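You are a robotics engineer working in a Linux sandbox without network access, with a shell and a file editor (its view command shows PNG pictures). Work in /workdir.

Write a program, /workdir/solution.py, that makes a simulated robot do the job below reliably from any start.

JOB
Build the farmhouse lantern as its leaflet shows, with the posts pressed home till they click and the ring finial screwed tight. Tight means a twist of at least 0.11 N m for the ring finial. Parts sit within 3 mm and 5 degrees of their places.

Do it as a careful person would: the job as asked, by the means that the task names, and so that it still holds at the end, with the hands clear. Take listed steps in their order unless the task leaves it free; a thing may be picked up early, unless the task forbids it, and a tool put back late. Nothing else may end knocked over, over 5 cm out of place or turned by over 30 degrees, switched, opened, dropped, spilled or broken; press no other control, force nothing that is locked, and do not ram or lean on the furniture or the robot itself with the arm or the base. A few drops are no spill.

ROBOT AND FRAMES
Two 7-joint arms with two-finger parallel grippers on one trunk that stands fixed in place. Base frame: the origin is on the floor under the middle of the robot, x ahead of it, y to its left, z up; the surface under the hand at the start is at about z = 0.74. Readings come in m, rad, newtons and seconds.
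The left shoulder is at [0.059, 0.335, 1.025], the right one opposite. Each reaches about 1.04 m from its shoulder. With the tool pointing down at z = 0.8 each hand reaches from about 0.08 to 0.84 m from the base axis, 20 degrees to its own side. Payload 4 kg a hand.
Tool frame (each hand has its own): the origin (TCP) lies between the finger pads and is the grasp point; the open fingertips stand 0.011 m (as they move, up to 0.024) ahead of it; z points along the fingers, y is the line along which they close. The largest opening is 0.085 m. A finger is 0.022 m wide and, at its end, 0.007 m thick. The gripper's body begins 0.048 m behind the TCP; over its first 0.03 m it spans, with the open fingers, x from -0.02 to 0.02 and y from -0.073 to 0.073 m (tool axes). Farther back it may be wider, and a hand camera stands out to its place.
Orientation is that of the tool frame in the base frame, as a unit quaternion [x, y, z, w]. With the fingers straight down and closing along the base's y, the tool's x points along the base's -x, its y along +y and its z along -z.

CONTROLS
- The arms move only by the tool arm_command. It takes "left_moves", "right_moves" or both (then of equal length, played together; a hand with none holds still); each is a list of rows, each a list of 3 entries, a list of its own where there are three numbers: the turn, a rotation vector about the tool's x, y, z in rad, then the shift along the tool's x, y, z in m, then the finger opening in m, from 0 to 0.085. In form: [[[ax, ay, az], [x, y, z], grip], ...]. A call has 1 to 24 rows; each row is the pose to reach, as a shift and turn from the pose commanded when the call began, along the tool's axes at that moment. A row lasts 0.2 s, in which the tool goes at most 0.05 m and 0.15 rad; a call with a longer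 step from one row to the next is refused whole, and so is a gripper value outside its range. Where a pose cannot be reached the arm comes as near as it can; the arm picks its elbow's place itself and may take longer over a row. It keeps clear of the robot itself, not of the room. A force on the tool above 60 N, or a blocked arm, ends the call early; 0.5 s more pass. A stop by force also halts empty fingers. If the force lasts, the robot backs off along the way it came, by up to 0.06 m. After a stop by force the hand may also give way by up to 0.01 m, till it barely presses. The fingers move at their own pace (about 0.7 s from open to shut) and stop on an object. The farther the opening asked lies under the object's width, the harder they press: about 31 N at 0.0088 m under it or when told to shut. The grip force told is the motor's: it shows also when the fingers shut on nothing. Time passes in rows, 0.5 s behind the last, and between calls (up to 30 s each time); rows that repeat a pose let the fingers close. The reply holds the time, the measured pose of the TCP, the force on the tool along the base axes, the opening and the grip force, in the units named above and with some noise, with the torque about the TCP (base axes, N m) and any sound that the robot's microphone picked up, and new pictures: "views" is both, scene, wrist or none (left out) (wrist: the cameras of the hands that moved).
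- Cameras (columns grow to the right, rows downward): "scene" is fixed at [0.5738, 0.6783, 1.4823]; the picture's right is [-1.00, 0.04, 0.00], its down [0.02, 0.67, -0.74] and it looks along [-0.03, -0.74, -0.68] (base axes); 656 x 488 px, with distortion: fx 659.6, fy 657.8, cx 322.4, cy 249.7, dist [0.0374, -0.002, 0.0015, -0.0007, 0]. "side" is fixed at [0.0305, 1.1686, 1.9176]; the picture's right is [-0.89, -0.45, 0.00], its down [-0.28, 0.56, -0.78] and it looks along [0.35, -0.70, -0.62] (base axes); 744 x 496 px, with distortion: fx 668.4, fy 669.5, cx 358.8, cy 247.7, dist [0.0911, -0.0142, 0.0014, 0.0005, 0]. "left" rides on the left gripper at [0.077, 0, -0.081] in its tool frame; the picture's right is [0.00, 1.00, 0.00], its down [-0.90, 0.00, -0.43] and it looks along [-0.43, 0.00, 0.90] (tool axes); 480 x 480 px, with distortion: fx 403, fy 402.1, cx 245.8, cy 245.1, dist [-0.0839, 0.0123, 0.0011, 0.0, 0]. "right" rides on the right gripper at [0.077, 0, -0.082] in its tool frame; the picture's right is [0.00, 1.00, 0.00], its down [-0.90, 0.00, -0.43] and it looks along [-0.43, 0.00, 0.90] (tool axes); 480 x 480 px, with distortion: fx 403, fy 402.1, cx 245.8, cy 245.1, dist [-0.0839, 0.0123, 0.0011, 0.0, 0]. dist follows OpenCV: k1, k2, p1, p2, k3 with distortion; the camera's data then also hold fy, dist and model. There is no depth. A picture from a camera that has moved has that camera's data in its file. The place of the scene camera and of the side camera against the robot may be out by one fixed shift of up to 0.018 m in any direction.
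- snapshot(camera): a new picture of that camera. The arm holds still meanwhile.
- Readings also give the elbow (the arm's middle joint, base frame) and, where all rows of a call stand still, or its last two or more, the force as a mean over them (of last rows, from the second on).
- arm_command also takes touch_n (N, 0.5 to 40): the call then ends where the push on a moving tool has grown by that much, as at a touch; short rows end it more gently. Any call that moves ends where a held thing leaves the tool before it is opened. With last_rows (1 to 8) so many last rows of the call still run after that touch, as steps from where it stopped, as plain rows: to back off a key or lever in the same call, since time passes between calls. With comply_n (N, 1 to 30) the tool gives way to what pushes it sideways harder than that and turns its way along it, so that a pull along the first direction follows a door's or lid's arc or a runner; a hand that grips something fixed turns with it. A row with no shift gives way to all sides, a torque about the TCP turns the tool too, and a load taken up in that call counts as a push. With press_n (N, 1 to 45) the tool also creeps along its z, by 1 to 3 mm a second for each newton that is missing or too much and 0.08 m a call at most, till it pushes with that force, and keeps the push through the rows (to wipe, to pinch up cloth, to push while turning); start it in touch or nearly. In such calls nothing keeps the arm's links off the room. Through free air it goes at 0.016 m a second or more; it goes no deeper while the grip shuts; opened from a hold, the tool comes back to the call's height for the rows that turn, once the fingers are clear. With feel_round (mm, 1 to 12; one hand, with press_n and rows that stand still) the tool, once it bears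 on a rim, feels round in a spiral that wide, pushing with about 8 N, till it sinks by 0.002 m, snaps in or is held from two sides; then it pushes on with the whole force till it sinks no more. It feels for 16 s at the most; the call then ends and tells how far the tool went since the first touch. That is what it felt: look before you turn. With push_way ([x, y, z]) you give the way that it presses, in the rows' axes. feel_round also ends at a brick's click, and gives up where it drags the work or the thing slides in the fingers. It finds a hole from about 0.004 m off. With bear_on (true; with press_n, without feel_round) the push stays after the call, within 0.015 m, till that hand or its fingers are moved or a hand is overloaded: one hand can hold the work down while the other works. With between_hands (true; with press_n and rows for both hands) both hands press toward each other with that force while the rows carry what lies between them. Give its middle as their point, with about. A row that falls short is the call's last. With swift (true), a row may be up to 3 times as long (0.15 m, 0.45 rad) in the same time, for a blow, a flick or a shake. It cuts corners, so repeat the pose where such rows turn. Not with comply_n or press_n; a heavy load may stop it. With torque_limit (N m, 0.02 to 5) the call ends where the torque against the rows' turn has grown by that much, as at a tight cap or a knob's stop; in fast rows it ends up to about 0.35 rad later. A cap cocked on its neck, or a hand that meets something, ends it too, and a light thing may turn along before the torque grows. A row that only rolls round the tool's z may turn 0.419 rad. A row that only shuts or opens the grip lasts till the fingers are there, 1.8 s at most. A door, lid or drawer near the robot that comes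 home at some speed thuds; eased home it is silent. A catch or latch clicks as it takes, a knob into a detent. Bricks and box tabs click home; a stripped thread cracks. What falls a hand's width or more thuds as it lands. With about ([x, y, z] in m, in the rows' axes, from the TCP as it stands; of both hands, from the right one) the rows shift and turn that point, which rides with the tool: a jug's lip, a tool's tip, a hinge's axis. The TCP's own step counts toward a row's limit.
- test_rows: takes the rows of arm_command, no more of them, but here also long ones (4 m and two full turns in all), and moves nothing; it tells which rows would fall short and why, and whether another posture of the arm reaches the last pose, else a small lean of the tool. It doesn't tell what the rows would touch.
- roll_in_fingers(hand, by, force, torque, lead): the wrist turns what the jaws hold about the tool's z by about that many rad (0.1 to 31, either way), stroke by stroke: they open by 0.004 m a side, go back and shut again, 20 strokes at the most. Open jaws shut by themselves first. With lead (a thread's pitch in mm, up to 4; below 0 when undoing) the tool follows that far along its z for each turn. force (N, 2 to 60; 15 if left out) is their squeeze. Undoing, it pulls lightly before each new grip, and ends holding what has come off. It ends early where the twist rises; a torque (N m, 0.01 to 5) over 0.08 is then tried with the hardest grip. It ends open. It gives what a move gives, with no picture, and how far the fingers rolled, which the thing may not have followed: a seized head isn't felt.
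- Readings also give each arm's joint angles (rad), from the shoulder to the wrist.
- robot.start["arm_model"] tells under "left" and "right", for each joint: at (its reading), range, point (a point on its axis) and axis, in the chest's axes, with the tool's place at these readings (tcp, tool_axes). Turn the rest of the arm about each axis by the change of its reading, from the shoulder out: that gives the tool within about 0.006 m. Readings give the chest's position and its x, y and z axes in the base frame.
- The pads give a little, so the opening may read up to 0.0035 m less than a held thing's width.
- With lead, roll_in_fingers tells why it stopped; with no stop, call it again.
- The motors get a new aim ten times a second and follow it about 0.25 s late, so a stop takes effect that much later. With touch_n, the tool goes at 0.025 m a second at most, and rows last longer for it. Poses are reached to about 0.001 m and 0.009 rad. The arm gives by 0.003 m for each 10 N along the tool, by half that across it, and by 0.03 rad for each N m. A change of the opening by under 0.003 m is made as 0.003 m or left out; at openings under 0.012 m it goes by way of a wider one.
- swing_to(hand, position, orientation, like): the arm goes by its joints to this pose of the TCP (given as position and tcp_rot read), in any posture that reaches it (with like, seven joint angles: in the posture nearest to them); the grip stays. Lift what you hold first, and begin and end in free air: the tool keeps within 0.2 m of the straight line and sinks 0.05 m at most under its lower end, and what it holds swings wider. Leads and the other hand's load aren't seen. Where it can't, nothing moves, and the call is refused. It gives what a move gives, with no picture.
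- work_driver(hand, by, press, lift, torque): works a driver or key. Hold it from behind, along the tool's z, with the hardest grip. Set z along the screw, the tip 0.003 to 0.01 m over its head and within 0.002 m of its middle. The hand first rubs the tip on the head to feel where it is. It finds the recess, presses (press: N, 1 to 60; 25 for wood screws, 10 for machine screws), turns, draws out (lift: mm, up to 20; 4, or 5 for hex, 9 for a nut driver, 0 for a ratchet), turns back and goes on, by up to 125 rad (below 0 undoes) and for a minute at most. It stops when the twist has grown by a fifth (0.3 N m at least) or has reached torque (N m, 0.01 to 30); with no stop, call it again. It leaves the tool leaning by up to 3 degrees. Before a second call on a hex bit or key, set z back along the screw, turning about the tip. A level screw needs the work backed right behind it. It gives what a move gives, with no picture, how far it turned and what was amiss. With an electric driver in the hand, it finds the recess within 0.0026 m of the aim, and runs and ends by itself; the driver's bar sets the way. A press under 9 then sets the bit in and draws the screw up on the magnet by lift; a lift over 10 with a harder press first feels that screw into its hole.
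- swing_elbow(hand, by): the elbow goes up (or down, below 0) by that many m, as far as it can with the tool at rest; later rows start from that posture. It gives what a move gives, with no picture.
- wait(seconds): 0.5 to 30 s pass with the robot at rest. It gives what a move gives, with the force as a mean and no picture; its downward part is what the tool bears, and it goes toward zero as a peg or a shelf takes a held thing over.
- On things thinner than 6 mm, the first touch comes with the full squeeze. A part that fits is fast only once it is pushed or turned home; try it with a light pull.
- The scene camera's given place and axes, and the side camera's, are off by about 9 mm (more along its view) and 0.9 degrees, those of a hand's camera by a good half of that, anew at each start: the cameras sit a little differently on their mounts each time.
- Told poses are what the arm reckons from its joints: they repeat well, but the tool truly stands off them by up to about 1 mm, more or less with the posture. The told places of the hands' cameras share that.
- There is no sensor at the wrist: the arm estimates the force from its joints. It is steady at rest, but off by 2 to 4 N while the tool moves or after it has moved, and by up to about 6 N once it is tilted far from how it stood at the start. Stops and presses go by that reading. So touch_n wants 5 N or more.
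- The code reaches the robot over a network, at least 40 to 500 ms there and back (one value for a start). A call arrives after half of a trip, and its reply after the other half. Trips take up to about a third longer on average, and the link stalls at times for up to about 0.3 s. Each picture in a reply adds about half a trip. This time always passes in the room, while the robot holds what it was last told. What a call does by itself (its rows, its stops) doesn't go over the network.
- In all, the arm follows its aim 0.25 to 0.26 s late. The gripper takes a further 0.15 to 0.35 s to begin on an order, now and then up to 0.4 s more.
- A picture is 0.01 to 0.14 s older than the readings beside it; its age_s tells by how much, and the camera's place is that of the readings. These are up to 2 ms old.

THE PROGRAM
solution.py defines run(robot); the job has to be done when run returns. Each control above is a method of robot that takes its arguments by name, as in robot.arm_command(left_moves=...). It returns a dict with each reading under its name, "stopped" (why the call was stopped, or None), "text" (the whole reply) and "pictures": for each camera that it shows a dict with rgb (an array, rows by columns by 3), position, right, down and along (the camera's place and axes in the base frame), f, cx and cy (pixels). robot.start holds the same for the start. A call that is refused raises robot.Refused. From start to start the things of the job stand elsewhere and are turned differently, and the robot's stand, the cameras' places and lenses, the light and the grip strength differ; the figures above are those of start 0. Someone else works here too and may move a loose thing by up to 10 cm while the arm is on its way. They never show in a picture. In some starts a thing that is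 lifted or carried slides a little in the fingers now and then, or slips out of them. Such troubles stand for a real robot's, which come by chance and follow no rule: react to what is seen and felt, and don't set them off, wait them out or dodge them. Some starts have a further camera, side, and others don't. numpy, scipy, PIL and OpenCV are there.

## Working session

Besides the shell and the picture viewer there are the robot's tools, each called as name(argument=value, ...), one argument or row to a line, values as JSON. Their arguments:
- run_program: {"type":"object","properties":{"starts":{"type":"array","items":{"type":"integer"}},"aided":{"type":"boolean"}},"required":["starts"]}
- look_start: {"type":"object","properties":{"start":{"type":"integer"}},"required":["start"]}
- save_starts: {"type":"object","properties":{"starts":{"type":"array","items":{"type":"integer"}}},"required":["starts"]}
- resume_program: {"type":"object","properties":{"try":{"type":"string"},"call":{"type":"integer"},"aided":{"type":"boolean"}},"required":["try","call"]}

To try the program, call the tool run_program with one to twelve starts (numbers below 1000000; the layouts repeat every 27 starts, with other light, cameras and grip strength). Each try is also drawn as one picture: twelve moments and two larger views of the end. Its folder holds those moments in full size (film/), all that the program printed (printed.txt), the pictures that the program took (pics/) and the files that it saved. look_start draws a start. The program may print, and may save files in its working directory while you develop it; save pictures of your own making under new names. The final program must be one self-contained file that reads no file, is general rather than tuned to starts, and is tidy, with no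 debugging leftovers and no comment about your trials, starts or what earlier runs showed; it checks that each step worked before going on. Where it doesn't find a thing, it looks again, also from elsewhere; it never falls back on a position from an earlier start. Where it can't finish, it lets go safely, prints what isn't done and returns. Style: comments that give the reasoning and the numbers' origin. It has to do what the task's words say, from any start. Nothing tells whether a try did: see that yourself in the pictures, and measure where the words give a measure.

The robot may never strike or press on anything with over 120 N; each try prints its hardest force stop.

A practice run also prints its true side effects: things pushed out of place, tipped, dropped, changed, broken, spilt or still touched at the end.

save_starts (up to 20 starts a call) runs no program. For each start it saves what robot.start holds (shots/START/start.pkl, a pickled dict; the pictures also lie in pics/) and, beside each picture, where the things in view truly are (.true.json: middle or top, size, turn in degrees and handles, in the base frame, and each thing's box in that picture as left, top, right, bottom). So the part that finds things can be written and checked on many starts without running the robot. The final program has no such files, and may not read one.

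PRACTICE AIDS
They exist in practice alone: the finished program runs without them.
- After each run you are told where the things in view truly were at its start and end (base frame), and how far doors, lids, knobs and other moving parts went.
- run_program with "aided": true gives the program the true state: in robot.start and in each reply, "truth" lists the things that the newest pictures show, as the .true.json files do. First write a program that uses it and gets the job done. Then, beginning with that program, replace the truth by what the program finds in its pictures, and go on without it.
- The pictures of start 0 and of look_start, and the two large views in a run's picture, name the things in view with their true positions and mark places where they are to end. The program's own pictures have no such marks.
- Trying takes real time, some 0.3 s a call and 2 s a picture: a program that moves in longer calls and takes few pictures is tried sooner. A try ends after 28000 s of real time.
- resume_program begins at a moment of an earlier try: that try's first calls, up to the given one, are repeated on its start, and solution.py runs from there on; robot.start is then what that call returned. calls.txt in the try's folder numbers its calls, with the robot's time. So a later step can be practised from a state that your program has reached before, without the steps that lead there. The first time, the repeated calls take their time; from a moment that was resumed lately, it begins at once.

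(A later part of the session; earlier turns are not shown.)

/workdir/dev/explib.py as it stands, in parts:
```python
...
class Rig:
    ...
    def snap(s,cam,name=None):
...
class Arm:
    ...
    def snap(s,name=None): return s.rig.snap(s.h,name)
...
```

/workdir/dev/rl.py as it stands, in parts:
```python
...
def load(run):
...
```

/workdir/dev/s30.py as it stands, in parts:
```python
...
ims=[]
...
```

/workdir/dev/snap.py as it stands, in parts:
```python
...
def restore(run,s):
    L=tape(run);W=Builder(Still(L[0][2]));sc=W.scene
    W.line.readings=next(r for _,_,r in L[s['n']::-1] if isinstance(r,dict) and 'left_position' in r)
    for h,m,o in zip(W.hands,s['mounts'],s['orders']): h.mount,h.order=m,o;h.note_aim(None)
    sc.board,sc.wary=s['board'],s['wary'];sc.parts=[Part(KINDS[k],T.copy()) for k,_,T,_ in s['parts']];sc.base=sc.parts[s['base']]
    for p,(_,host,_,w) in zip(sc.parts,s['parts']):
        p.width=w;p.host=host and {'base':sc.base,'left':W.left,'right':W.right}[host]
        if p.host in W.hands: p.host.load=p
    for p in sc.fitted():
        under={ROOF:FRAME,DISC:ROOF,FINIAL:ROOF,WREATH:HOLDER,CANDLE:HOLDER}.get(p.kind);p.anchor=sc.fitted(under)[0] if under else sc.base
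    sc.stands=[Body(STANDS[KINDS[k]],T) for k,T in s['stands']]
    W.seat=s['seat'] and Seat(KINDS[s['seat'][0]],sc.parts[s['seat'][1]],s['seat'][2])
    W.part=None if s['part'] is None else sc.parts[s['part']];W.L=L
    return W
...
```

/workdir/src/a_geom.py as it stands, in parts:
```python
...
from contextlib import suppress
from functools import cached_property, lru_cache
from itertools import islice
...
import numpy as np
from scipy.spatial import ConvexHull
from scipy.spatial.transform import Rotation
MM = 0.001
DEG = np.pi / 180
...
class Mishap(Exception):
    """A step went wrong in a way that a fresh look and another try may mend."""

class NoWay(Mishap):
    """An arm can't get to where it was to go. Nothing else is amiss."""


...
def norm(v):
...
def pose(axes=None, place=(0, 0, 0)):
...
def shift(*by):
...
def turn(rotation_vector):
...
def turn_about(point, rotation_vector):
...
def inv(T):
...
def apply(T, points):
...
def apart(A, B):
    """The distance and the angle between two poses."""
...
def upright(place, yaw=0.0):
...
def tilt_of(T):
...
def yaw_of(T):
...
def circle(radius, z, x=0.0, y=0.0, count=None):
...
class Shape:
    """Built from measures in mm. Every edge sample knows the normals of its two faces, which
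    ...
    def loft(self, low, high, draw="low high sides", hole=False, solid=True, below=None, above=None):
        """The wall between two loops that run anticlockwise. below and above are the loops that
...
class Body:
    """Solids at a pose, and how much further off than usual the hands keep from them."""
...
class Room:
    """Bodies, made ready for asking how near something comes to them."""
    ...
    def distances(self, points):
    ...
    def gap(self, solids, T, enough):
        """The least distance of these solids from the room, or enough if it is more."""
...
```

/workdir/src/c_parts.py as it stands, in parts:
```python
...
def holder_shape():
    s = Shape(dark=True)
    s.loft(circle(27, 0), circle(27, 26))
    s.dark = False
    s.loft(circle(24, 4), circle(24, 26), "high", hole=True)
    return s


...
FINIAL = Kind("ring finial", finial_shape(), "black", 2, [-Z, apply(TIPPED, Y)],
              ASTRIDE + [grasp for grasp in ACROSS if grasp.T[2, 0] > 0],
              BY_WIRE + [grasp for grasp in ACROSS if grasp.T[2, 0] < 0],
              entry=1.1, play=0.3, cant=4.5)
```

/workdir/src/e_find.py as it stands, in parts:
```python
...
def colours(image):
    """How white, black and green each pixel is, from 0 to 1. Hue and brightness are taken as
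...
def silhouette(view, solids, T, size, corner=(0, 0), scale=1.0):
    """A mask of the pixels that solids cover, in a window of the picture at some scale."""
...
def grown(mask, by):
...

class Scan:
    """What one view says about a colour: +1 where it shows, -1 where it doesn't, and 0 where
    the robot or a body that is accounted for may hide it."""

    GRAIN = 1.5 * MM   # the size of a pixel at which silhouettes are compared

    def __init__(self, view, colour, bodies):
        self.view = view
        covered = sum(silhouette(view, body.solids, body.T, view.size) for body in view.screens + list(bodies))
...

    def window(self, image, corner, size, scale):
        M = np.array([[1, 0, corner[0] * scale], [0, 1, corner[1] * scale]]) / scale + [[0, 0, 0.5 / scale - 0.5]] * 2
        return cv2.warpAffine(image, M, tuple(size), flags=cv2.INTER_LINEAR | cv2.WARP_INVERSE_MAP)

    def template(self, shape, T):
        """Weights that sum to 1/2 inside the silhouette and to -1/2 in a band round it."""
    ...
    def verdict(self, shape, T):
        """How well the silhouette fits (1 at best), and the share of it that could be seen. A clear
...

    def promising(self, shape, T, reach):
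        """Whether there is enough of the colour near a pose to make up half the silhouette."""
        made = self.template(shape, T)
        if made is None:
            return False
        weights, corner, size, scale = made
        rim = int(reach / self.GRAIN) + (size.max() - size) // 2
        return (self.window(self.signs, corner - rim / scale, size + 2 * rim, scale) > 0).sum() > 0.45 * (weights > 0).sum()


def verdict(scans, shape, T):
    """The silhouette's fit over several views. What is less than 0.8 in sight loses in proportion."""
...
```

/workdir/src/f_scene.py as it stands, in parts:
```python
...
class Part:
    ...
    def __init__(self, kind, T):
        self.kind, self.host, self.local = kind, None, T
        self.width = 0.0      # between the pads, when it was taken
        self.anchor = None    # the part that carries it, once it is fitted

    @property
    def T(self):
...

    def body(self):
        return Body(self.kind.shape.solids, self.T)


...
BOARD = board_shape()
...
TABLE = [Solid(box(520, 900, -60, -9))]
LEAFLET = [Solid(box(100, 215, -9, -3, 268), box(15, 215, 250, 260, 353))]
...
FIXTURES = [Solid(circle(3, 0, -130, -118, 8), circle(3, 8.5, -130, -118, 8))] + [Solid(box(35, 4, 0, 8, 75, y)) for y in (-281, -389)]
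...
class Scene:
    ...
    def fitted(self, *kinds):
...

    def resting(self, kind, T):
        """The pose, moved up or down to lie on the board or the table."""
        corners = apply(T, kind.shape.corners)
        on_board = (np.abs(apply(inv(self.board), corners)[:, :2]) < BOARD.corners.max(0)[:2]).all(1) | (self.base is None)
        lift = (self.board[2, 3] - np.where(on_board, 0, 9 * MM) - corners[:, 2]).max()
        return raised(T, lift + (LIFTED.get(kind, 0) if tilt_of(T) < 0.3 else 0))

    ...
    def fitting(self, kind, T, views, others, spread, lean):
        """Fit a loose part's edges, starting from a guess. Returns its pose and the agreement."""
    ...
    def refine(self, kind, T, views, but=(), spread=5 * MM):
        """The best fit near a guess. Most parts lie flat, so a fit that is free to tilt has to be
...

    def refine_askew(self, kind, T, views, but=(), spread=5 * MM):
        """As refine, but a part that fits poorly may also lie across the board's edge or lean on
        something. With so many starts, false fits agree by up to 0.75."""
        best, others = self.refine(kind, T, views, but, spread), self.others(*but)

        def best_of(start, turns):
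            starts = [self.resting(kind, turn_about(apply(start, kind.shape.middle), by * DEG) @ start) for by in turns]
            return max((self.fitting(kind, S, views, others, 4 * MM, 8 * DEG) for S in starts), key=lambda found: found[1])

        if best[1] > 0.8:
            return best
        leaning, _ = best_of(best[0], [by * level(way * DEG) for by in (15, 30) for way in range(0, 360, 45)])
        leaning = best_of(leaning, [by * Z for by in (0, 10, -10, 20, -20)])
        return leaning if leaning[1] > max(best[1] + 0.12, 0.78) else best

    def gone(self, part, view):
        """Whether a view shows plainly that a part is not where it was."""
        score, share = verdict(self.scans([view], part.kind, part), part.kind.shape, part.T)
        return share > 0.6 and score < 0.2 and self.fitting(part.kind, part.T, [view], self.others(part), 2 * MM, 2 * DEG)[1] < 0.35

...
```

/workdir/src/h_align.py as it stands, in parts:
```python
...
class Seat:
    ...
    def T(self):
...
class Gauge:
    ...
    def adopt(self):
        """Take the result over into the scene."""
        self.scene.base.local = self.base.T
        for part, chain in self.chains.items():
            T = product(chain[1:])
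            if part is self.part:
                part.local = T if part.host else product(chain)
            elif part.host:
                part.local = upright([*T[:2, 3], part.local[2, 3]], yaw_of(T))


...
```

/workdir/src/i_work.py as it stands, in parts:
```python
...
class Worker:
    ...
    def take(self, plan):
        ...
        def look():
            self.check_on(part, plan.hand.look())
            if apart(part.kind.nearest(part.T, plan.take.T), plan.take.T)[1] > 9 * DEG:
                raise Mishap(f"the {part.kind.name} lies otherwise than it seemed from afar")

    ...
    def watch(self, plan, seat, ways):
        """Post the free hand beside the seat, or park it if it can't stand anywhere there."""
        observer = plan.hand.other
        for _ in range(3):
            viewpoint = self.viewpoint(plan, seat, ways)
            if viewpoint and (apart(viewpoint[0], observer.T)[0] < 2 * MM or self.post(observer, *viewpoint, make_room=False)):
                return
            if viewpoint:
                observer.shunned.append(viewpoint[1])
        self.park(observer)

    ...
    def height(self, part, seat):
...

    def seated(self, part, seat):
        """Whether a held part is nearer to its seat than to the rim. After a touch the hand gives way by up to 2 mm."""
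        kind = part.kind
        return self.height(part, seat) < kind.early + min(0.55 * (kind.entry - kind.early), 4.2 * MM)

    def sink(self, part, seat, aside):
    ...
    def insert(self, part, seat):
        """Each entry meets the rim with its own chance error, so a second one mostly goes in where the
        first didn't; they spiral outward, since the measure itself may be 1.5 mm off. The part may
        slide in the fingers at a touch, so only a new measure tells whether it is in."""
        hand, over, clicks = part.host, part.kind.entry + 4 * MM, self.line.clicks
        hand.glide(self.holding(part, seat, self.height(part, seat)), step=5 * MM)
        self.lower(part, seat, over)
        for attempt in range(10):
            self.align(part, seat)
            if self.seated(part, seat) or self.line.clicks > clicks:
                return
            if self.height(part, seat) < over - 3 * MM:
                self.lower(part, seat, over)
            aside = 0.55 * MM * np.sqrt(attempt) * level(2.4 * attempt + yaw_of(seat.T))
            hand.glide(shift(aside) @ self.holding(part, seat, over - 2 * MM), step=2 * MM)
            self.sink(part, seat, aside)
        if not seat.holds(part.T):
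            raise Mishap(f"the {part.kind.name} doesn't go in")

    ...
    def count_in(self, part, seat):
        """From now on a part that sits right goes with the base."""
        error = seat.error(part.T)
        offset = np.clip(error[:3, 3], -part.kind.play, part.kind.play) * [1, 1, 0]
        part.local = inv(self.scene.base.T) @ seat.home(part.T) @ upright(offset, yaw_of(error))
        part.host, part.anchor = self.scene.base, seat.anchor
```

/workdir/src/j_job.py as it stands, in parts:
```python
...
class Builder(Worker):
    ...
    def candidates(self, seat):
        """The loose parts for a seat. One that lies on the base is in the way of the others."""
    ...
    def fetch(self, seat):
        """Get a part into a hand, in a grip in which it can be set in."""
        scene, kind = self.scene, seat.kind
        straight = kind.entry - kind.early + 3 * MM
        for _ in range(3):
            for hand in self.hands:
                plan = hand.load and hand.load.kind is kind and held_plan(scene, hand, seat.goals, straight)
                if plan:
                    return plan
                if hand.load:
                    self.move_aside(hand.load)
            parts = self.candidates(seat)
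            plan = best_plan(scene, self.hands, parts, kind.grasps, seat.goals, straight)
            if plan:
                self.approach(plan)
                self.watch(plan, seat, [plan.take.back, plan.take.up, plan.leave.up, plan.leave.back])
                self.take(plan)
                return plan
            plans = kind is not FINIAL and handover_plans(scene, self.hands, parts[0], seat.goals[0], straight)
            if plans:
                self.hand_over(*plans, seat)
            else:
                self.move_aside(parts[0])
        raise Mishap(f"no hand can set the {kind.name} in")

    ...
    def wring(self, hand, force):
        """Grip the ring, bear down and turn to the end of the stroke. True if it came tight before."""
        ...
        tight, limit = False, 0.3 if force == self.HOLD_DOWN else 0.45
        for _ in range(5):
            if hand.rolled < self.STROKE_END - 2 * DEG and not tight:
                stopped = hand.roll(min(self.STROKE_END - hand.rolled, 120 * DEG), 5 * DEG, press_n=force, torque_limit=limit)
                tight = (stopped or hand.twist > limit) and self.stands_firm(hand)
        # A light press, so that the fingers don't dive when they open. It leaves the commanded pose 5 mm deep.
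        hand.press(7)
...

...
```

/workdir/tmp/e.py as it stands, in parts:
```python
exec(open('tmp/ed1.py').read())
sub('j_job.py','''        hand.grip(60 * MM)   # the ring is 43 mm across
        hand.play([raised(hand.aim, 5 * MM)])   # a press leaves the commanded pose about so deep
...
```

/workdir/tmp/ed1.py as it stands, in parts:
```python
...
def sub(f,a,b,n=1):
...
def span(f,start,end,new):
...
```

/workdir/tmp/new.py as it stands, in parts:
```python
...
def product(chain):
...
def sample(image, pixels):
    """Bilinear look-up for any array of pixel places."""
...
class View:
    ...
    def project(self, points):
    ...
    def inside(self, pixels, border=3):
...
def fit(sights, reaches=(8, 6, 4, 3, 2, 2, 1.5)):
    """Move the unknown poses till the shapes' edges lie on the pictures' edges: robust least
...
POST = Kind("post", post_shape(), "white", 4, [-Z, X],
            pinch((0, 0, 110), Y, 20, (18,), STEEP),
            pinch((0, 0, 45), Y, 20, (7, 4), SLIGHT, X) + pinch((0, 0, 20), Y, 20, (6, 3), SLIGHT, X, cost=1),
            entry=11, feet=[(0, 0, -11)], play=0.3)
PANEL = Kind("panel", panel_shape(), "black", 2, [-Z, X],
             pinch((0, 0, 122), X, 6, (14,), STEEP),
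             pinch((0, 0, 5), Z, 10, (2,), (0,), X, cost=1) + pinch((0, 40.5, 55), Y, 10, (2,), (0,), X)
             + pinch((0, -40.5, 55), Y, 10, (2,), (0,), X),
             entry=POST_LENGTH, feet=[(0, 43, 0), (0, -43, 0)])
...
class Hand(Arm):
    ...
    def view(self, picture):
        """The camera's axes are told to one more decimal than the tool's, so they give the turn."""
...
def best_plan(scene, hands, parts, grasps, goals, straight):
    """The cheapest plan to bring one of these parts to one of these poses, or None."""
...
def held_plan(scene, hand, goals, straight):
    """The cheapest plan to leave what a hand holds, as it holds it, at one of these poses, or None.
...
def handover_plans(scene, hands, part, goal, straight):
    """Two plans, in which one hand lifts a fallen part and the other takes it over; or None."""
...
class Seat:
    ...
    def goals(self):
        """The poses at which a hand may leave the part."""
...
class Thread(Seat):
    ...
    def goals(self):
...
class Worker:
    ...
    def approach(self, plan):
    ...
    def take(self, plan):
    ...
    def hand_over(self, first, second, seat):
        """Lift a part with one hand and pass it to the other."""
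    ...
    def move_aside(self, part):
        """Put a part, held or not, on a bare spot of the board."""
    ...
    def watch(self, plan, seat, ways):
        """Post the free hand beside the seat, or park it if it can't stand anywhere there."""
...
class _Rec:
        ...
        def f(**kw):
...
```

```bash
cd /workdir; for f in runs/02[2-7]_*/log.txt; do echo -n "$(echo $f | cut -c6-17): "; awk '/done: disc/{f=1} f' $f | grep -A4 " sink " | grep -v "gauge_held\|arm_command" | head -3 | sed -E 's/^\[[0-9]+ [0-9]+s\] +//; s/turn.*//; s/gauge_free ring finial (True|False) agree ([0-9.]+).*error/free \1 \2/; s/yaw.*//' | tr '\n' '|' | cut -c1-200; echo; done
```

```text
022_start109: sink feet [0.15 0.94 0.52] |free True 0.87 [ 0.09  0.02 -0.    0.07 -0.04  0.8 ] to go 6.90 |approach right take lean 4 cam -62 at [ 0.66 -0.01  1.03] | leave lean 0 cam -62 at [ 0.66 -0.01  1.03]|

022_start111: sink feet [-0.35  0.66  0.56] |free True 0.88 [0.26 0.05 0.   0.28 0.01 0.65] to go 6.75 |approach right take lean 0 cam -48 at [ 0.61 -0.01  1.03] | leave lean 0 cam -48 at [ 0.61 -0.01  1.03]|

022_start116: sink feet [0.   0.59 0.18] |free True 0.83 [ 0.02 -0.44  0.    0.14  0.03  0.65] to go 6.75 |approach right take lean 0 cam -45 at [ 0.66 -0.06  1.03] | leave lean 0 cam -45 at [ 0.66 -0.06  1.03]|

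022_start120: 
022_start124: sink feet [-0.98  0.38  0.68] |free True 0.83 [-0.23 -0.62 -0.    0.42 -0.19  0.44] to go 6.54 |approach left take lean 2 cam -61 at [0.66 0.03 1.03] | leave lean 0 cam -61 at [0.66 0.03 1.03]|

022_start133: sink feet [ 0.1  -0.17  0.28] |free True 0.86 [ 0.04 -0.01 -0.    0.17  0.11  0.64] to go 6.74 |approach right take lean 0 cam -45 at [ 0.61 -0.11  1.03] | leave lean 0 cam -45 at [ 0.61 -0.11  1.03]|

023_start116: 
024_start116: 
025_start137: sink feet [0.03 0.74 0.  ] |free True 0.91 [-0.19  0.09  0.    0.23 -0.01  0.15] to go 6.05 |approach right take lean 0 cam -46 at [ 0.61 -0.11  1.03] | leave lean 0 cam -46 at [ 0.61 -0.11  1.03]|

025_start139: 
025_start140: sink feet [ 0.27  0.27 -0.  ] |free True 0.86 [-0.24 -0.15  0.    0.48  0.19  0.16] to go 6.06 |approach right take lean 4 cam -46 at [ 0.66 -0.01  1.03] | leave lean 0 cam -46 at [ 0.66 -0.01  1.03]|

025_start141: sink feet [ 0.39  0.73 -0.  ] |free True 0.86 [-0.64 -1.34  0.    0.67  0.5   0.04] to go 5.94 |approach right take lean 0 cam -30 at [ 0.61 -0.01  1.03] | leave lean 0 cam -30 at [ 0.61 -0.01  1.03]|

025_start148: sink feet [0.23 0.73 0.86] |free False 0.06 [ 0.83 -0.1   0.   -0.35  0.68  0.86] to go 6.76 |ring finial: the ring finial isn't at its seat|

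025_start149: sink feet [-0.15  0.03  0.18] |free True 0.84 [ 0.32  0.01 -0.    0.15  0.04  0.03] to go 5.93 |approach right take lean 0 cam -45 at [ 0.66 -0.06  1.03] | leave lean 0 cam -45 at [ 0.66 -0.06  1.03]|

026_start139: 
027_start162: sink feet [-0.12  0.14  0.55] |align feet [-0.09  0.62  0.31] |free True 0.87 [ 0.12 -0.02  0.    0.    0.    0.14] to go 6.04 |

027_start167: sink feet [ 0.03 -0.07  0.12] |align feet [-0.06 -0.18  0.02] |free True 0.91 [ 0.21 -0.19 -0.    0.18 -0.08  0.09] to go 5.99 |

027_start171: sink feet [ 0.03 -0.07  0.  ] |align feet [ 0.22 -0.02  0.22] |free True 0.90 [ 0.03 -0.03  0.    0.32  0.05  0.06] to go 5.96 |

027_start172: sink feet [-0.06  0.4   0.34] |align feet [-0.1   0.6   0.15] |free True 0.86 [-0.39 -0.14 -0.    0.01  0.08  0.16] to go 6.06 |

027_start173: sink feet [-0.15  0.17  0.22] |align feet [-0.08  0.01  0.01] |free True 0.90 [-0.16 -0.01 -0.   -0.01 -0.12  0.11] to go 6.01 |

027_start175: sink feet [ 0.59 -0.12  0.  ] |align feet [-0.2  -0.16  0.  ] |free True 0.92 [-0.36 -0.36  0.    0.08 -0.07  0.  ] to go 5.81 |

027_start177: sink feet [-0.33  0.81  0.  ] |align feet [0.22 0.13 0.  ] |free True 0.83 [-0.09 -0.08  0.    0.21  0.03  0.02] to go 5.92 |

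027_start178: sink feet [-0.77  0.28  1.12] |align feet [-0.59  0.17  0.74] |sink feet [-0.41 -0.53  1.55] |

027_start179: sink feet [0.44 0.15 0.21] |align feet [-0.71  0.5   0.35] |free True 0.86 [-0.3  -0.26 -0.    0.24  0.09  0.32] to go 6.22 |

027_start183: sink feet [-0.33 -0.34  0.36] |align feet [-0.11 -0.08  0.24] |free True 0.82 [ 0.02 -0.62 -0.    0.26 -0.02  0.16] to go 6.06 |

027_start186: sink feet [-0.16  0.26 -0.  ] |align feet [0.12 0.26 0.  ] |free True 0.87 [ 0.55 -0.06  0.   -0.19  0.09  0.  ] to go 5.63 |

027_start188: sink feet [-0.1   0.15  0.64] |align feet [ 0.03 -0.13  0.18] |free True 0.89 [-0.37 -0.49 -0.    0.28 -0.15  0.08] to go 5.98 |
```

```bash
cd /workdir; sed -n '/^class Hand/,$p' src/d_arm.py | sed -n '/def look/,$p'
```

```text
    def look(self):
        return self.view(self.line.call("snapshot", camera=self.name)["pictures"][self.name])

    def outcome(self, reply):
        """True if the move ended at the touch or the twist that was asked for; other stops raise."""
        stopped = reply["stopped"] or ""
        if stopped and "asked" not in stopped:
            raise Mishap(stopped)
        if self.load and self.opening < self.load.width - 4.5 * MM:
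            raise Mishap(f"the {self.load.kind.name} has slipped out")
        return bool(stopped)

    def play(self, poses, **options):
        """Go through these poses, one a row. True if that ended at a touch or a twist asked for."""
        for first in range(0, len(poses), 24):
            these = poses[first:first + 24]
            steps = [to_six(inv(self.aim) @ T) for T in these]
            rows = [[step[:3].tolist(), step[3:].tolist(), self.order] for step in steps]
            reply = self.line.call("arm_command", **{f"{self.name}_moves": rows}, **options)
            self.note_aim(None if reply["stopped"] or "press_n" in options else these[-1], norm(steps[-1][3:]) > 1 * MM)
            if self.outcome(reply):
                return True
        return False

    def note_aim(self, asked, moved=True):
        """Rows count from the commanded pose, which isn't told. The joints move in steps of 0.1
        degrees, so each move lands about 0.4 mm off it by chance. Undoing the last such error
        would only add it to the next; the mean over several moves tells the commanded pose."""
        distance, angle = (np.inf, np.inf) if asked is None else apart(asked, self.T)
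        if distance > 2 * MM or angle > 0.6 * DEG:
            self.aim, self.landings = self.T, 1
        else:
            self.landings = min(self.landings + moved, 6)
            self.aim = between(asked, self.T, moved / self.landings)

    def glide(self, *stops, step=0.02, turn_step=0.08, **options):
        """Straight lines through these poses, so far and so much round in each row."""
        poses = [self.aim]
        for stop in stops:
            start = poses[-1]
            distance, angle = apart(start, stop)
            count = max(1, int(np.ceil(max(distance / step, angle / turn_step))))
            poses += [between(start, stop, (k + 1) / count) for k in range(count)]
        return self.play(poses[1:], **options)

    @property
    def rolled(self):
        """How far the wrist stands from its middle, turning about the fingers."""
        return self.joints[6] * self.signs[6]

    @property
    def twist(self):
        """The torque against a clockwise roll."""
        return -self.reading("moment") @ self.T[:3, 2]

    def roll(self, angle, step, **options):
        count = int(np.ceil(abs(angle) / step - 1e-6))
        return self.play([self.aim @ turn(Z * angle * (k + 1) / count) for k in range(count)], **options)

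    def press(self, force, rows=6):
        """Push straight down. The push stays until the hand is moved."""
        self.play([self.aim] * rows, press_n=force, push_way=(-self.T[2, :3]).tolist())

    def grip(self, opening):
        if abs(opening - self.order) > 1e-4:
            self.order = float(np.clip(opening, 0.0, WIDE_OPEN))
            self.play([self.aim])

    def swing_to(self, T, joints):
        """The robot refuses a swing that comes near itself. Rows along the same path are never
        refused, but may fall short or end in another posture. True if the swing was made."""
        quaternion = Rotation.from_matrix(T[:3, :3]).as_quat()
        try:
            reply = self.line.call("swing_to", hand=self.name, position=T[:3, 3].tolist(), orientation=quaternion.tolist(), like=joints.tolist())
        except NoWay:
            self.shunned.append(joints)
            for stop in [*self.forward(np.linspace(self.joints, joints, 13)[1:-1])[1], T]:
                self.glide(stop)
                if apart(self.T, stop)[0] > 10 * MM:
                    break
            return False
        self.note_aim(None)
        self.outcome(reply)
        return True


def camera_pose(picture):
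    u, _, v = np.linalg.svd(np.c_[picture["right"], picture["down"], picture["along"]])
    return pose(u @ v, picture["position"])
```

```bash
cd /workdir; dev/lg 027_start173 346 385 150 | grep -v viewpoint; echo; dev/lg 027_start186 336 375 150 | grep -v viewpoint; echo; grep -h "left the tool\|slipped out" runs/0[12]*/log.txt | grep -v "     " | cut -c1-90
```

```text
[347 668s] refine_askew panel edges 0.93 colour [0.7 1. ] moved [-0.    0.04  0.1  -0.23 -1.05 -0.72] 
[349 671s] refine_askew panel edges 0.85 colour [0.8  0.92] moved [ 0.04  0.01 -0.06 -0.44  2.28  0.27] 
[352 675s] arm_command left stopped in row 6 (left hand): the held thing left   F [-0.4, -1.4, -1.5]
[352 675s] panel 4: stopped in row 6 (left hand): the held thing left the tool; the commanded pose is now the measured one
[362 706s] follow_lantern True  0.4s
[362 706s] gauge_free panel False agree 0.30 lantern 0.85 base [ 0.05 -0.38 -0.22 -0.15] error [0. 0. 0. 0. 0. 0.] 
[365 714s] seek panel 1 0.7s 
[367 723s] approach left take lean 3 cam -90 at [0.53 0.3  0.88] | leave lean 0 cam -90 at [ 0.56 -0.01  0.9 ]
[370 733s] refine_askew panel edges 0.89 colour [0.67 1.  ] moved [-3.46  0.31 -0.01 -0.43 -4.52  0.69] 
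[372 736s] refine_askew panel edges 0.89 colour [0.71 1.  ] moved [ 0.01 -0.03 -0.03 -0.19 -0.65 -0.1 ] 
[374 738s] refine_askew panel edges 0.91 colour [0.79 0.94] moved [-0.02 -0.08 -0.01  0.3  -0.6  -0.24] 
[377 743s] take width 5.7 in hand [ 0.   -0.32  0.    0.15  0.   -0.41]
[381 748s] gauge_held panel agree 0.85 lantern 0.87 slid [ 0.08  0.02  0.26  0.67 -0.38 -0.57] base [-0.02  0.48 -0.25  0.06] 3.1s
[381 748s] align feet [  0.61  -0.51 207.75] turn [-1.3  -2.82 -0.24] 
[385 756s] gauge_held panel agree 0.84 lantern 0.87 slid [ 0.09 -0.17  0.06  0.04  0.02  0.04] base [-0.05 -0.23 -0.02 -0.23] 3.2s
[385 756s] align feet [  0.48   0.8  133.83] turn [0.1  0.14 0.15] 

[337 615s] take width 5.5 in hand [ 0.   -0.41  0.    0.11  0.    0.22]
[339 624s] swing_to left stopped (left hand): the held thing left the tool; ['heard: thud, thud'] F [-0.1, -0.4, 0.2]
[339 624s] panel 4: stopped (left hand): the held thing left the tool; the commanded pose is now the measured one
[349 654s] follow_lantern True  0.4s
[349 654s] gauge_free panel False agree 0.34 lantern 0.91 base [ 0.02 -0.02 -0.35  0.29] error [0. 0. 0. 0. 0. 0.] 
[351 661s] seek panel 1 5.5s 
[354 682s] approach left take lean 7 cam -60 at [ 0.44 -0.02  0.78] | leave lean 46 cam 5 at [0.51 0.26 0.9 ]
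[355 682s] refine_askew panel edges 0.80 colour [0.74 0.76] moved [ 0.22  0.76  0.26 -2.57 -0.86 -1.75] 
[357 685s] refine_askew panel edges 0.81 colour [0.57 0.62] moved [ 0.24  0.06  0.76 -0.86  0.3  -0.08] 
[359 688s] refine_askew panel edges 0.62 colour [0.34 0.43] moved [-0.43 -0.42  0.29 -0.15 -0.4  -0.35] 
[361 692s] take width 10.8 in hand [ 0.    0.31  0.   -0.25  0.   -0.25]
[365 702s] approach right take lean 46 cam 0 at [0.54 0.15 0.97] | leave lean 7 cam 90 at [0.56 0.03 0.9 ]
[367 702s] gauge_held panel agree 0.79 lantern 0.95 slid [-0.21 -1.16  0.01 -0.09 -0.05  1.12] base [ 0.06 -0.64 -0.26  0.11] 1.4s
[370 705s] gauge_held panel agree 0.79 lantern 0.95 slid [-0.11 -0.01  0.12  0.03  0.05  0.23] base [ 0.12 -0.49  0.58  0.7 ] 1.4s
[373 709s] gauge_held panel agree 0.79 lantern 0.97 slid [ 0.06 -0.1   0.15  0.07  0.15  0.1 ] base [ 0.07 -0.55  0.59  0.69] 1.4s

[136 285s] standing the finial up: stopped in row 4 (right hand): the held thing left the 
[391 676s] post 4: stopped (left hand): the held thing left the tool; the commanded pose i
[519 972s] ring finial: stopped (right hand): the held thing left the tool; the commanded 
[634 1238s] ring finial: stopped in row 4 (right hand): the held thing left the tool; the 
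[270 582s] pressing post 3 home: stopped in row 4 (left hand): the held thing left the too
[145 288s] pressing post 1 home: stopped in row 5 (left hand): the held thing left the too
[352 675s] panel 4: stopped in row 6 (left hand): the held thing left the tool; the comman
[339 624s] panel 4: stopped (left hand): the held thing left the tool; the commanded pose 
[29 125s] candle holder: stopped (right hand): the held thing left the tool; the commanded
```

```bash
cd /workdir; cat tmp/ed1.py; cat dev/s27.py; sed -n 60,140p src/a_geom.py | grep -n "^def \|^class " ; cat src/g_plan.py | sed -n '/^class Site/,$p'
```

```text
import re
def sub(f,a,b,n=1):
    s=open('src/'+f).read(); assert s.count(a)>=1,(f,a); assert n==0 or s.count(a)==n,(f,a,s.count(a)); open('src/'+f,'w').write(s.replace(a,b))
def span(f,start,end,new):
    s=open('src/'+f).read(); i=s.index(start); j=s.index(end,i); open('src/'+f,'w').write(s[:i]+new+s[j:])
exec(open('/workdir/dev/snap.py').read())
# refine_askew on all check snapshots: where does it differ from refine?
for run in sys.argv[1:]:
    cnt=0;t=time.time()
    for s in snaps(run,'check'):
        W=restore(run,s);p=W.part;v=view_at(W,s['n']);sc=W.scene
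        A=sc.refine(p.kind,p.T,[v],[p],spread=2.5*MM)
        if A[1]>0.8: continue
        B=sc.refine_askew(p.kind,p.T,[v],[p],spread=2.5*MM);cnt+=1
        if B[1]!=A[1]: print(run,s['n'],p.kind.name,round(A[1],2),round(B[1],2),six(inv(A[0])@B[0]).round(1),flush=True)
    print(run,'poor fits',cnt,round(time.time()-t))
2:def apply(T, points):
6:def rotvec(T):
10:def to_six(T):
14:def from_six(v):
18:def apart(A, B):
23:def between(A, B, share):
27:def angle_between(a, b):
31:def swing(a, b):
39:def wrap(angle, period=2 * np.pi):
43:def heading(v):
47:def level(angle):
52:def upright(place, yaw=0.0):
56:def raised(T, by):
60:def backed(T, by):
65:def tilt_of(T):
69:def yaw_of(T):
77:def rectangle(half_x, half_y, z, x=0.0, y=0.0):
81:def circle(radius, z, x=0.0, y=0.0, count=None):
class Site:
    """A place where a hand is to take or leave a part, which is to go straight up or down for so far."""

    SLACKS = ((10 * MM, 0.0), (6 * MM, 0.3), (3.5 * MM, 1.0))   # between pad and part, and the cost of so little

    def __init__(self, hand, kind, grasps, T, straight, bodies, cant=1):
        self.hand, self.kind, self.grasps, self.poses = hand, kind, grasps, T @ kind.spins
        self.without, self.within = Room(bodies), Room(bodies + [Body(kind.shape.solids, T)])
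        self.pivot = apply(T, kind.feet.mean(0))
        self.tools = self.poses[None] @ np.array([grasp.T for grasp in grasps])[:, None]
        ways = np.stack([self.tools, raised(self.tools, straight)], 2)
        leant = hand.eased(ways, self.pivot + np.outer([0, straight], Z), cant * kind.cant)
        joints, strains = hand.postures(leant.reshape(-1, 2, 4, 4))
        self.joints = joints[:, 0].reshape(len(grasps), -1, 7)
        self.strains = strains.reshape(len(grasps), -1) + 2 * np.abs(leant - ways).max((2, 3, 4)) / DEG
        self.chosen = {}

    def appraise(self, g, s):
        grasp, tool, joints = self.grasps[g], self.tools[g, s], self.joints[g, s]
        load = Body(self.kind.shape.solids, inv(grasp.T))
        if Space(self.hand, self.without, grasp.width).gap(tool, joints) < 0.8 * MM:
            return None
        options = []
        for slack, cost in self.SLACKS:
            opening = min(grasp.width + 2 * slack, WIDE_OPEN)
            gap = Space(self.hand, self.within, opening).gap(tool, joints)
            options += [(cost + tightness(gap), opening)] * bool(gap > 0.8 * MM)
        for cost, opening in sorted(options):
            back = Space(self.hand, self.within, opening).way_out(tool, joints, -tool[:3, 2], least=70 * MM, worst=0.8 * MM)
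            if back:
                up = Space(self.hand, self.without, grasp.width, load).way_out(tool, joints, Z, self.pivot, worst=0.8 * MM)
                return up and Stance(self.poses[s], opening, back, up, self.strains[g, s] + cost + tightness(up.gap))
        return None

    def best(self, g):
        """A good stance for a grasp. None costs less than its strain, which ends the search."""
        if g not in self.chosen:
            best = None
            for tried, s in enumerate(np.argsort(self.strains[g])):
                if self.strains[g, s] >= (best.cost - 0.1 * tried if best else np.inf):
                    break
                stance = self.appraise(g, s)
                if stance and (best is None or stance.cost < best.cost):
                    best = stance
            self.chosen[g] = best
        return self.chosen[g]


def tightness(gap):
    """Poses of parts are good to about 1 mm, so gaps begin to matter at 4 mm."""
    return (max(4 * MM - gap, 0) / (2 * MM)) ** 2


class Plan:
    """Which hand takes which part how, and how it leaves it."""

    def __init__(self, hand, part, grasp, take, leave):
        self.hand, self.part, self.grasp, self.take, self.leave = hand, part, grasp, take, leave


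def crossing(scene, hand, part):
    """A hand that reaches across the lantern is in the other's way."""
    return 2.0 * ((part.T[1, 3] - scene.base.T[1, 3]) * hand.side < -0.08)


def best_plan(scene, hands, parts, grasps, goals, straight):
    """The cheapest plan to bring one of these parts to one of these poses, or None."""
    kind, choices = parts[0].kind, []
    for hand in hands:
        ends = [Site(hand, kind, grasps, goal, straight, scene.obstacles(*parts[:len(parts) == 1])) for goal in goals]
        for part in parts:
            origin = Site(hand, kind, grasps, part.T, 20 * MM, scene.obstacles(part))
            choices += [(crossing(scene, hand, part) + grasp.cost, origin.strains[g].min() + end.strains[g].min(), g, part, origin, end)
                        for end in ends for g, grasp in enumerate(grasps)]
    best, least = None, np.inf
    for cost, strain, g, part, origin, end in sorted(choices, key=lambda choice: choice[0] + choice[1]):
        if cost + strain >= least - 0.2:
            break
        take = origin.best(g)
        leave = take and end.best(g)
        if leave and cost + take.cost + leave.cost < least:
            best, least = Plan(origin.hand, part, grasps[g], take, leave), cost + take.cost + leave.cost
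    return best


def held_plan(scene, hand, goals, straight):
    """The cheapest plan to leave what a hand holds, as it holds it, at one of these poses, or None.
    With no other grip to choose, the part may lean twice as far as usual."""
    part = hand.load
    grasp = Grasp(inv(part.local), part.width, 0.0)
    stances = [Site(hand, part.kind, [grasp], goal, straight, scene.obstacles(part), cant=2).best(0) for goal in goals]
    leave = min(filter(None, stances), key=lambda stance: stance.cost, default=None)
    return leave and Plan(hand, part, grasp, None, leave)


def meetings(hands, grips, middle):
    """Poses of a part at which both hands, in these grips, reach it at ease from their own sides,
    with the joint angles of both. Low ones come first, since a fall from there does less harm."""
    left, right = grips if hands[0].side > 0 else grips[::-1]
    facing = swing(left[:3, 2] - right[:3, 2], -Y) @ shift(-middle)
    places = [(x, y, z) for x in (0.42, 0.52) for y in (-0.2, 0, 0.2) for z in (0.92, 1.02, 1.12)]
    poses = np.array([shift(place) @ turn(Y * roll * DEG) @ facing for place in places for roll in range(0, 360, 30)])
    (one, strain), (two, other_strain) = (hand.postures((poses @ grip)[:, None]) for hand, grip in zip(hands, grips))
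    costs = strain + other_strain + 8 * poses[:, 2, 3]
    return [(poses[k], one[k, 0], two[k, 0]) for k in np.argsort(costs)[:40] if np.isfinite(costs[k])]


def handover_plans(scene, hands, part, goal, straight):
    """Two plans, in which one hand lifts a fallen part and the other takes it over; or None."""
    kind, bodies, pairs = part.kind, scene.obstacles(part), []

    def stances(hand, grasps, T, height):
        site = Site(hand, kind, grasps, T, height, bodies)
        found = [(grasp, site.best(g)) for g, grasp in enumerate(grasps) if grasp.cost < 4.1]
        return sorted(((grasp.cost + stance.cost, grasp, stance) for grasp, stance in found if stance), key=lambda f: f[0])

    for both in (hands, hands[::-1]):
        firsts = stances(both[0], kind.lifts, part.T, 20 * MM)[:12]
        seconds = stances(both[1], kind.grasps, goal, straight)[:8] if firsts else []
        pairs += [(a[0] + b[0], both, a, b, spin) for a in firsts for b in seconds for spin in kind.spins[::1 if kind.turns else 3]]
    for _, (giver, taker), (_, first, take), (_, second, leave), spin in sorted(pairs, key=lambda pair: pair[0]):
        grips = first.T, spin @ second.T
        shut = first.width, second.width
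        open_ = [min(width + 14 * MM, WIDE_OPEN) for width in shut]
        if any(Room([Body(hand_solids(a), grips[0])]).gap(hand_solids(b), grips[1], CLEAR) < 4 * MM
               for a, b in (shut, (shut[0], open_[1]), (open_[0], shut[1]))):
            continue
        for T, *joints in meetings((giver, taker), grips, kind.shape.middle):
            tools, held = [T @ grip for grip in grips], Body(kind.shape.solids, T)
            if Space(giver, Room(bodies), shut[0], Body(held.solids, inv(grips[0]))).gap(tools[0], joints[0]) < CLEAR:
                continue

            def way(k, hand, other, padding, worst):
                room = Room(bodies + [held] + other.limbs(joints[1 - k], tools[1 - k], shut[1 - k], padding))
                return Space(hand, room, open_[k]).way_out(tools[k], joints[k], -tools[k][:3, 2], least=70 * MM, worst=worst)

            back = way(0, giver, taker, 0.0, 2 * MM) and way(1, taker, giver, 0.0, 2 * MM) and way(1, taker, giver, 20 * MM, -np.inf)
            if back:
                return (Plan(giver, part, first, take, Stance(T, open_[0], None, Way(tools[:1], joints[0], CLEAR), 0.0)),
                        Plan(taker, part, second, Stance(T @ spin, open_[1], back, None, 0.0), leave))
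    return None
```

```bash
cd /workdir; cat > tmp/e40.py <<'EOF'
exec(open('tmp/ed1.py').read())
sub('c_parts.py','''    s = Shape(dark=True)
    s.loft(circle(27, 0), circle(27, 26))
    s.dark = False
''','''    """Both edges of the rim count, or a fit would take the outer one for the inner one."""
    s = Shape(dark=True)
    s.loft(circle(27, 0), circle(27, 26), "low sides")
    s.dark = False
    s.loft(circle(27, 0), circle(27, 26), "high", solid=False)
''')
sub('f_scene.py','''        self.anchor = None    # the part that carries it, once it is fitted
''','''        self.anchor = None    # the part that carries it, once it is fitted
        self.place = None     # the middle of its seat, in that part's frame
''')
sub('f_scene.py','''    def body(self):
''','''    def settle(self, T):
        """Whatever a fit says, a fitted part sits level and within its play, give or take 0.5 mm."""
        home, play = self.anchor.T @ self.place, self.kind.play + 0.5 * MM
        error = inv(home) @ T
        self.local = inv(self.host.T) @ home @ upright(np.clip(error[:3, 3], -play, play) * [1, 1, 0], yaw_of(error))

    def body(self):
''')
span('i_work.py','        error = seat.error(part.T)\n        offset = np.clip','part.host, part.anchor = self.scene.base, seat.anchor','''        T = part.T
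        ''')
sub('i_work.py','part.host, part.anchor = self.scene.base, seat.anchor','''part.host, part.anchor, part.place = self.scene.base, seat.anchor, inv(seat.anchor.T) @ seat.home(T)
        part.settle(T)''')
sub('h_align.py','''            T = product(chain[1:])
            if part is self.part:
                part.local = T if part.host else product(chain)
            elif part.host:
                part.local = upright([*T[:2, 3], part.local[2, 3]], yaw_of(T))
''','''            if part is self.part:
                part.local = product(chain[1:] if part.host else chain)
            elif part.host:
                part.settle(product(chain))
''')
sub('i_work.py','''    def seated(self, part, seat):
        """Whether a held part is nearer to its seat than to the rim. After a touch the hand gives way by up to 2 mm."""
        kind = part.kind
        return self.height(part, seat) < kind.early + min(0.55 * (kind.entry - kind.early), 4.2 * MM)
''','''    def seated(self, part, seat, entries):
        """Whether a held part is nearer to its seat than to the rim. After a touch the hand gives way by
        up to 2 mm. The finial has only 1.1 mm to go, so if it ends alike time and again, that is its seat."""
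        kind = part.kind
        doubt = 0.3 * MM * max(entries - 1, 0) * (kind is FINIAL)
        return self.height(part, seat) < kind.early + min(0.55 * (kind.entry - kind.early), 4.2 * MM) + doubt
''')
sub('i_work.py','if self.seated(part, seat) or','if self.seated(part, seat, attempt) or')
sub('i_work.py','doubt = 0.3 * MM * max','leeway = 0.3 * MM * max')
sub('i_work.py','4.2 * MM) + doubt','4.2 * MM) + leeway')
# re-plan without a full recovery
sub('a_geom.py','''class NoWay(Mishap):''','''class Askew(Mishap):
    """Seen from near, a part lies otherwise than the grasp was planned for. Nothing else is amiss."""


class NoWay(Mishap):''')
sub('i_work.py','raise Mishap(f"the {part.kind.name} lies otherwise','raise Askew(f"the {part.kind.name} lies otherwise')
span('j_job.py','        for _ in range(3):\n            for hand in self.hands:\n                plan = hand.load and','        raise Mishap(f"no hand can set','''        for _ in range(5):
            with suppress(Askew):
                if plan := self.move_on(seat, straight):
                    return plan
''')
EOF
sed -n '/    def fetch/,/raise Mishap(f"no hand can set/p' src/j_job.py
```

```text
    def fetch(self, seat):
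        """Get a part into a hand, in a grip in which it can be set in."""
        scene, kind = self.scene, seat.kind
        straight = kind.entry - kind.early + 3 * MM
        for _ in range(3):
            for hand in self.hands:
                plan = hand.load and hand.load.kind is kind and held_plan(scene, hand, seat.goals, straight)
                if plan:
                    return plan
                if hand.load:
                    self.move_aside(hand.load)
            parts = self.candidates(seat)
            plan = best_plan(scene, self.hands, parts, kind.grasps, seat.goals, straight)
            if plan:
                self.approach(plan)
                self.watch(plan, seat, [plan.take.back, plan.take.up, plan.leave.up, plan.leave.back])
                self.take(plan)
                return plan
            plans = kind is not FINIAL and handover_plans(scene, self.hands, parts[0], seat.goals[0], straight)
            if plans:
                self.hand_over(*plans, seat)
            else:
                self.move_aside(parts[0])
        raise Mishap(f"no hand can set the {kind.name} in")
```

```bash
cd /workdir; python3 - <<'EOF'
s=open('tmp/e40.py').read()
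s=s[:s.index("span('j_job.py','        for _ in range(3)")]
s+='''
span('j_job.py','        for _ in range(3):\\n            for hand in self.hands:\\n                plan = hand.load and','        raise Mishap(f"no hand can set',"""        for _ in range(5):
            for hand in self.hands:
                plan = hand.load and hand.load.kind is kind and held_plan(scene, hand, seat.goals, straight)
                if plan:
                    return plan
                if hand.load:
                    self.move_aside(hand.load)
            parts = self.candidates(seat)
            with suppress(Askew):
                if plan := best_plan(scene, self.hands, parts, kind.grasps, seat.goals, straight):
                    self.approach(plan)
                    self.watch(plan, seat, [plan.take.back, plan.take.up, plan.leave.up, plan.leave.back])
                    self.take(plan)
                    return plan
                if plans := kind is not FINIAL and handover_plans(scene, self.hands, parts[0], seat.goals[0], straight):
                    self.hand_over(*plans, seat)
                else:
                    self.move_aside(parts[0])
""")
'''
exec(s)
EOF
cat > tmp/e41.py <<'EOF'
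exec(open('tmp/ed1.py').read())
span('e_find.py','class Scan:','    def window(self','''def uncovered(view, bodies):
    """1 for the pixels that none of these bodies comes near, else 0."""
    covered = sum((silhouette(view, body.solids, body.T, view.size) for body in bodies), np.zeros(view.size[::-1], np.uint8))
    return 1 - grown((covered > 0).astype(np.uint8), 2).astype(np.float32)


class Scan:
    """What one view says about a colour: +1 where it shows, -1 where it doesn't, and 0 where
    the robot or a body that is accounted for may hide it. Foils are bodies of another colour:
    they may hide it too, but if it shows on them, something lies in front."""

    GRAIN = 1.5 * MM   # the size of a pixel at which silhouettes are compared

    def __init__(self, view, colour, bodies, foils=()):
        self.view, shows = view, view.colours[colour].astype(np.float32)
        self.known = uncovered(view, view.screens + list(bodies)) * np.maximum(uncovered(view, foils), shows)
        self.signs = (2 * shows - 1) * self.known

''')
sub('e_find.py','''    def promising(self''','''    def scores(self, shape, T, moves):
        """The score after each of these small shifts of a pose."""
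        made = self.template(shape, T)
        if made is None:
            return np.zeros(len(moves))
        weights, corner, size, scale = made
        middle = apply(T, shape.middle)
        steps = (self.view.project(middle + moves) - self.view.project(middle)) * scale
        rim = min(int(np.abs(steps).max()) + 1, 60)
        area = self.window(self.signs, corner - rim / scale, size + 2 * rim, scale)
        return sample(cv2.matchTemplate(area, weights, cv2.TM_CCORR), steps + rim)

    def promising(self''')
open('src/e_find.py','a').write('''

def lattice(*steps):
    return np.stack(np.meshgrid(*steps, indexing="ij"), -1)


def clumps(scans, grid, size, count):
    """The middles of the largest clumps of a grid's points at which two or more views show the colour and none denies it."""
    votes = np.zeros(grid.shape[:3])
    for scan in scans:
        pixels = scan.view.project(grid)
        signs = sample(grown(cv2.blur(scan.signs, (3, 3)), 3), pixels) * scan.view.inside(pixels)
        votes += np.minimum(signs, 3 * signs)
    hull, found = np.clip(votes - 1.2, 0, 2), []
    for _ in range(count):
        peak = grid[np.unravel_index(uniform_filter(hull, max(3, int(size / norm(grid[1, 0, 0] - grid[0, 0, 0])))).argmax(), hull.shape)]
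        near = hull * (norm(grid - peak) < size)
        if near.sum() > 5:
            found.append(np.average(grid.reshape(-1, 3), 0, near.ravel()))
        hull = hull - near
    return found


def tumbled(scans, shape, centre, reach, count):
    """The poses near a point, turned anyhow, whose silhouettes fit best: 600 turns at random, and
    then the best of them again with smaller and smaller changes."""
    dice, cube = np.random.default_rng(0), lattice(*[np.linspace(-1, 1, 13)] * 3).reshape(-1, 3)

    def placed(T, reach):
        scores = np.mean([scan.scores(shape, T, cube * reach) for scan in scans], 0) - 0.01 * norm(cube)
        return scores.max(), shift(cube[scores.argmax()] * reach) @ T

    def best_of(found):
        best = []
        for score, T in sorted(found, key=lambda f: -f[0]):
            if len(best) < count and all(apart(T, other)[1] > 12 * DEG for _, other in best):
                best.append((score, T))
        return best

    best = best_of([placed(pose(axes, centre) @ shift(-shape.middle), reach) for axes in Rotation.random(600, dice).as_matrix()])
    for spread in (10, 6, 3):
        best = best_of(best + [placed(turn_about(apply(T, shape.middle), dice.normal(0, spread * DEG, 3)) @ T, 12 * MM)
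                               for _, T in best for _ in range(10)])
    return [T for _, T in best]
''')
sub('a_geom.py','from scipy.spatial import ConvexHull','from scipy.ndimage import uniform_filter\nfrom scipy.spatial import ConvexHull')
sub('f_scene.py','''    def resting(self''','''    def keen_scans(self, views, kind, *but):
        """Scans that also show a part where it lies in front of parts of another colour."""
        known = [p for p in self.parts if p not in but]
        alike, foils = ([p.body() for p in known if (p.kind.colour == kind.colour) == same] for same in (True, False))
        return [Scan(view, kind.colour, alike + [Body(LEAFLET, self.board)], foils) for view in views]

    def resting(self''')
span('f_scene.py','    def refine_askew','    def gone(self','''    def askew(self, kind, views, centre, reach, but=()):
        """The best fit near a point of a part that may lie anyhow, so long as something bears it. Returns its
        pose and how well its edges and its silhouette fit."""
        scans, others, best = self.keen_scans(views, kind, *but), self.others(*but), (None, 0.0, 0.0)
        room = Room(others + self.stands + [Body(TABLE + BOARD.solids + FIXTURES, self.board)])

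        def better(best, start):
            T, edges = self.fitting(kind, start, views, others, 4 * MM, 6 * DEG)
            score = verdict(scans, kind.shape, T)[0]
            borne = room.gap(kind.shape.solids, T, 20 * MM) < 8 * MM and room.distances(apply(T, kind.shape.corners)).min() > -8 * MM
            return (T, edges, score) if borne and edges + score > best[1] + best[2] else best

        best = reduce(better, tumbled(scans, kind.shape, centre, reach, 12), best)
        # A silhouette hardly tells how a part is turned about its own axis.
        for by in (0, 15, -15, 30, -30, 0):
            best = best if best[0] is None else better(best, best[0] @ turn(Z * by * DEG))
        return best

    def refine_askew(self, kind, T, views, but=(), spread=5 * MM):
        """As refine, but a part that fits poorly may also lie across the board's edge or lean on
        something. With so many starts, false fits agree by up to 0.75, and by more on a panel seen edge-on."""
        T, edges = self.refine(kind, T, views, but, spread)
        if edges > (0.55 if kind in (POST, PANEL) and tilt_of(T) < 5 * DEG else 0.8):
            return T, edges
        other, other_edges, score = self.askew(kind, views, apply(T, kind.shape.middle), 24 * MM, but)
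        gain = other_edges - edges + score - verdict(self.keen_scans(views, kind, *but), kind.shape, T)[0]
        return (other, other_edges) if other_edges > 0.7 and gain > 0.15 else (T, edges)

''')
sub('a_geom.py','cached_property, lru_cache','cached_property, lru_cache, reduce')
EOF
python3 tmp/e41.py && python3 - <<'EOF'
s=open('/workdir/dev/snap.py').read()
s=s.replace("p.anchor=sc.fitted(under)[0] if under else sc.base\n","""p.anchor=sc.fitted(under)[0] if under else sc.base
        p.place=inv(p.anchor.T)@p.T;p.place[:2,3]=np.round(p.place[:2,3]/0.052)*0.052
""")
open('/workdir/dev/snap.py','w').write(s)
EOF
time OMP_NUM_THREADS=1 python3 dev/s30.py 027_start188:58 027_start188:102 027_start188:44 027_start188:116
```

```text
027_start188:58 refine 0.31 [ 0.698 -0.273  0.761] tilt 0.0 [0.29 0.69]
027_start188:58 refine_askew 0.31 [ 0.698 -0.273  0.761] tilt 0.0 [0.29 0.69]
027_start188:102 refine 0.38 [ 0.698 -0.273  0.761] tilt 0.0 [0.28 0.69]
027_start188:102 refine_askew 0.81 [ 0.687 -0.269  0.767] tilt 171.6 [0.8  0.75]
027_start188:44 refine 0.34 [ 0.694 -0.271  0.761] tilt 0.0 [0.3  0.71]
027_start188:44 refine_askew 0.8 [ 0.687 -0.27   0.767] tilt 174.5 [0.81 0.75]
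027_start188:116 refine 0.48 [ 0.69  -0.267  0.765] tilt 9.3 [0.75 0.72]
027_start188:116 refine_askew 0.8 [ 0.689 -0.266  0.774] tilt 143.9 [0.8  0.74]
real	0m9.089s
user	0m8.805s
sys	0m0.176s
```

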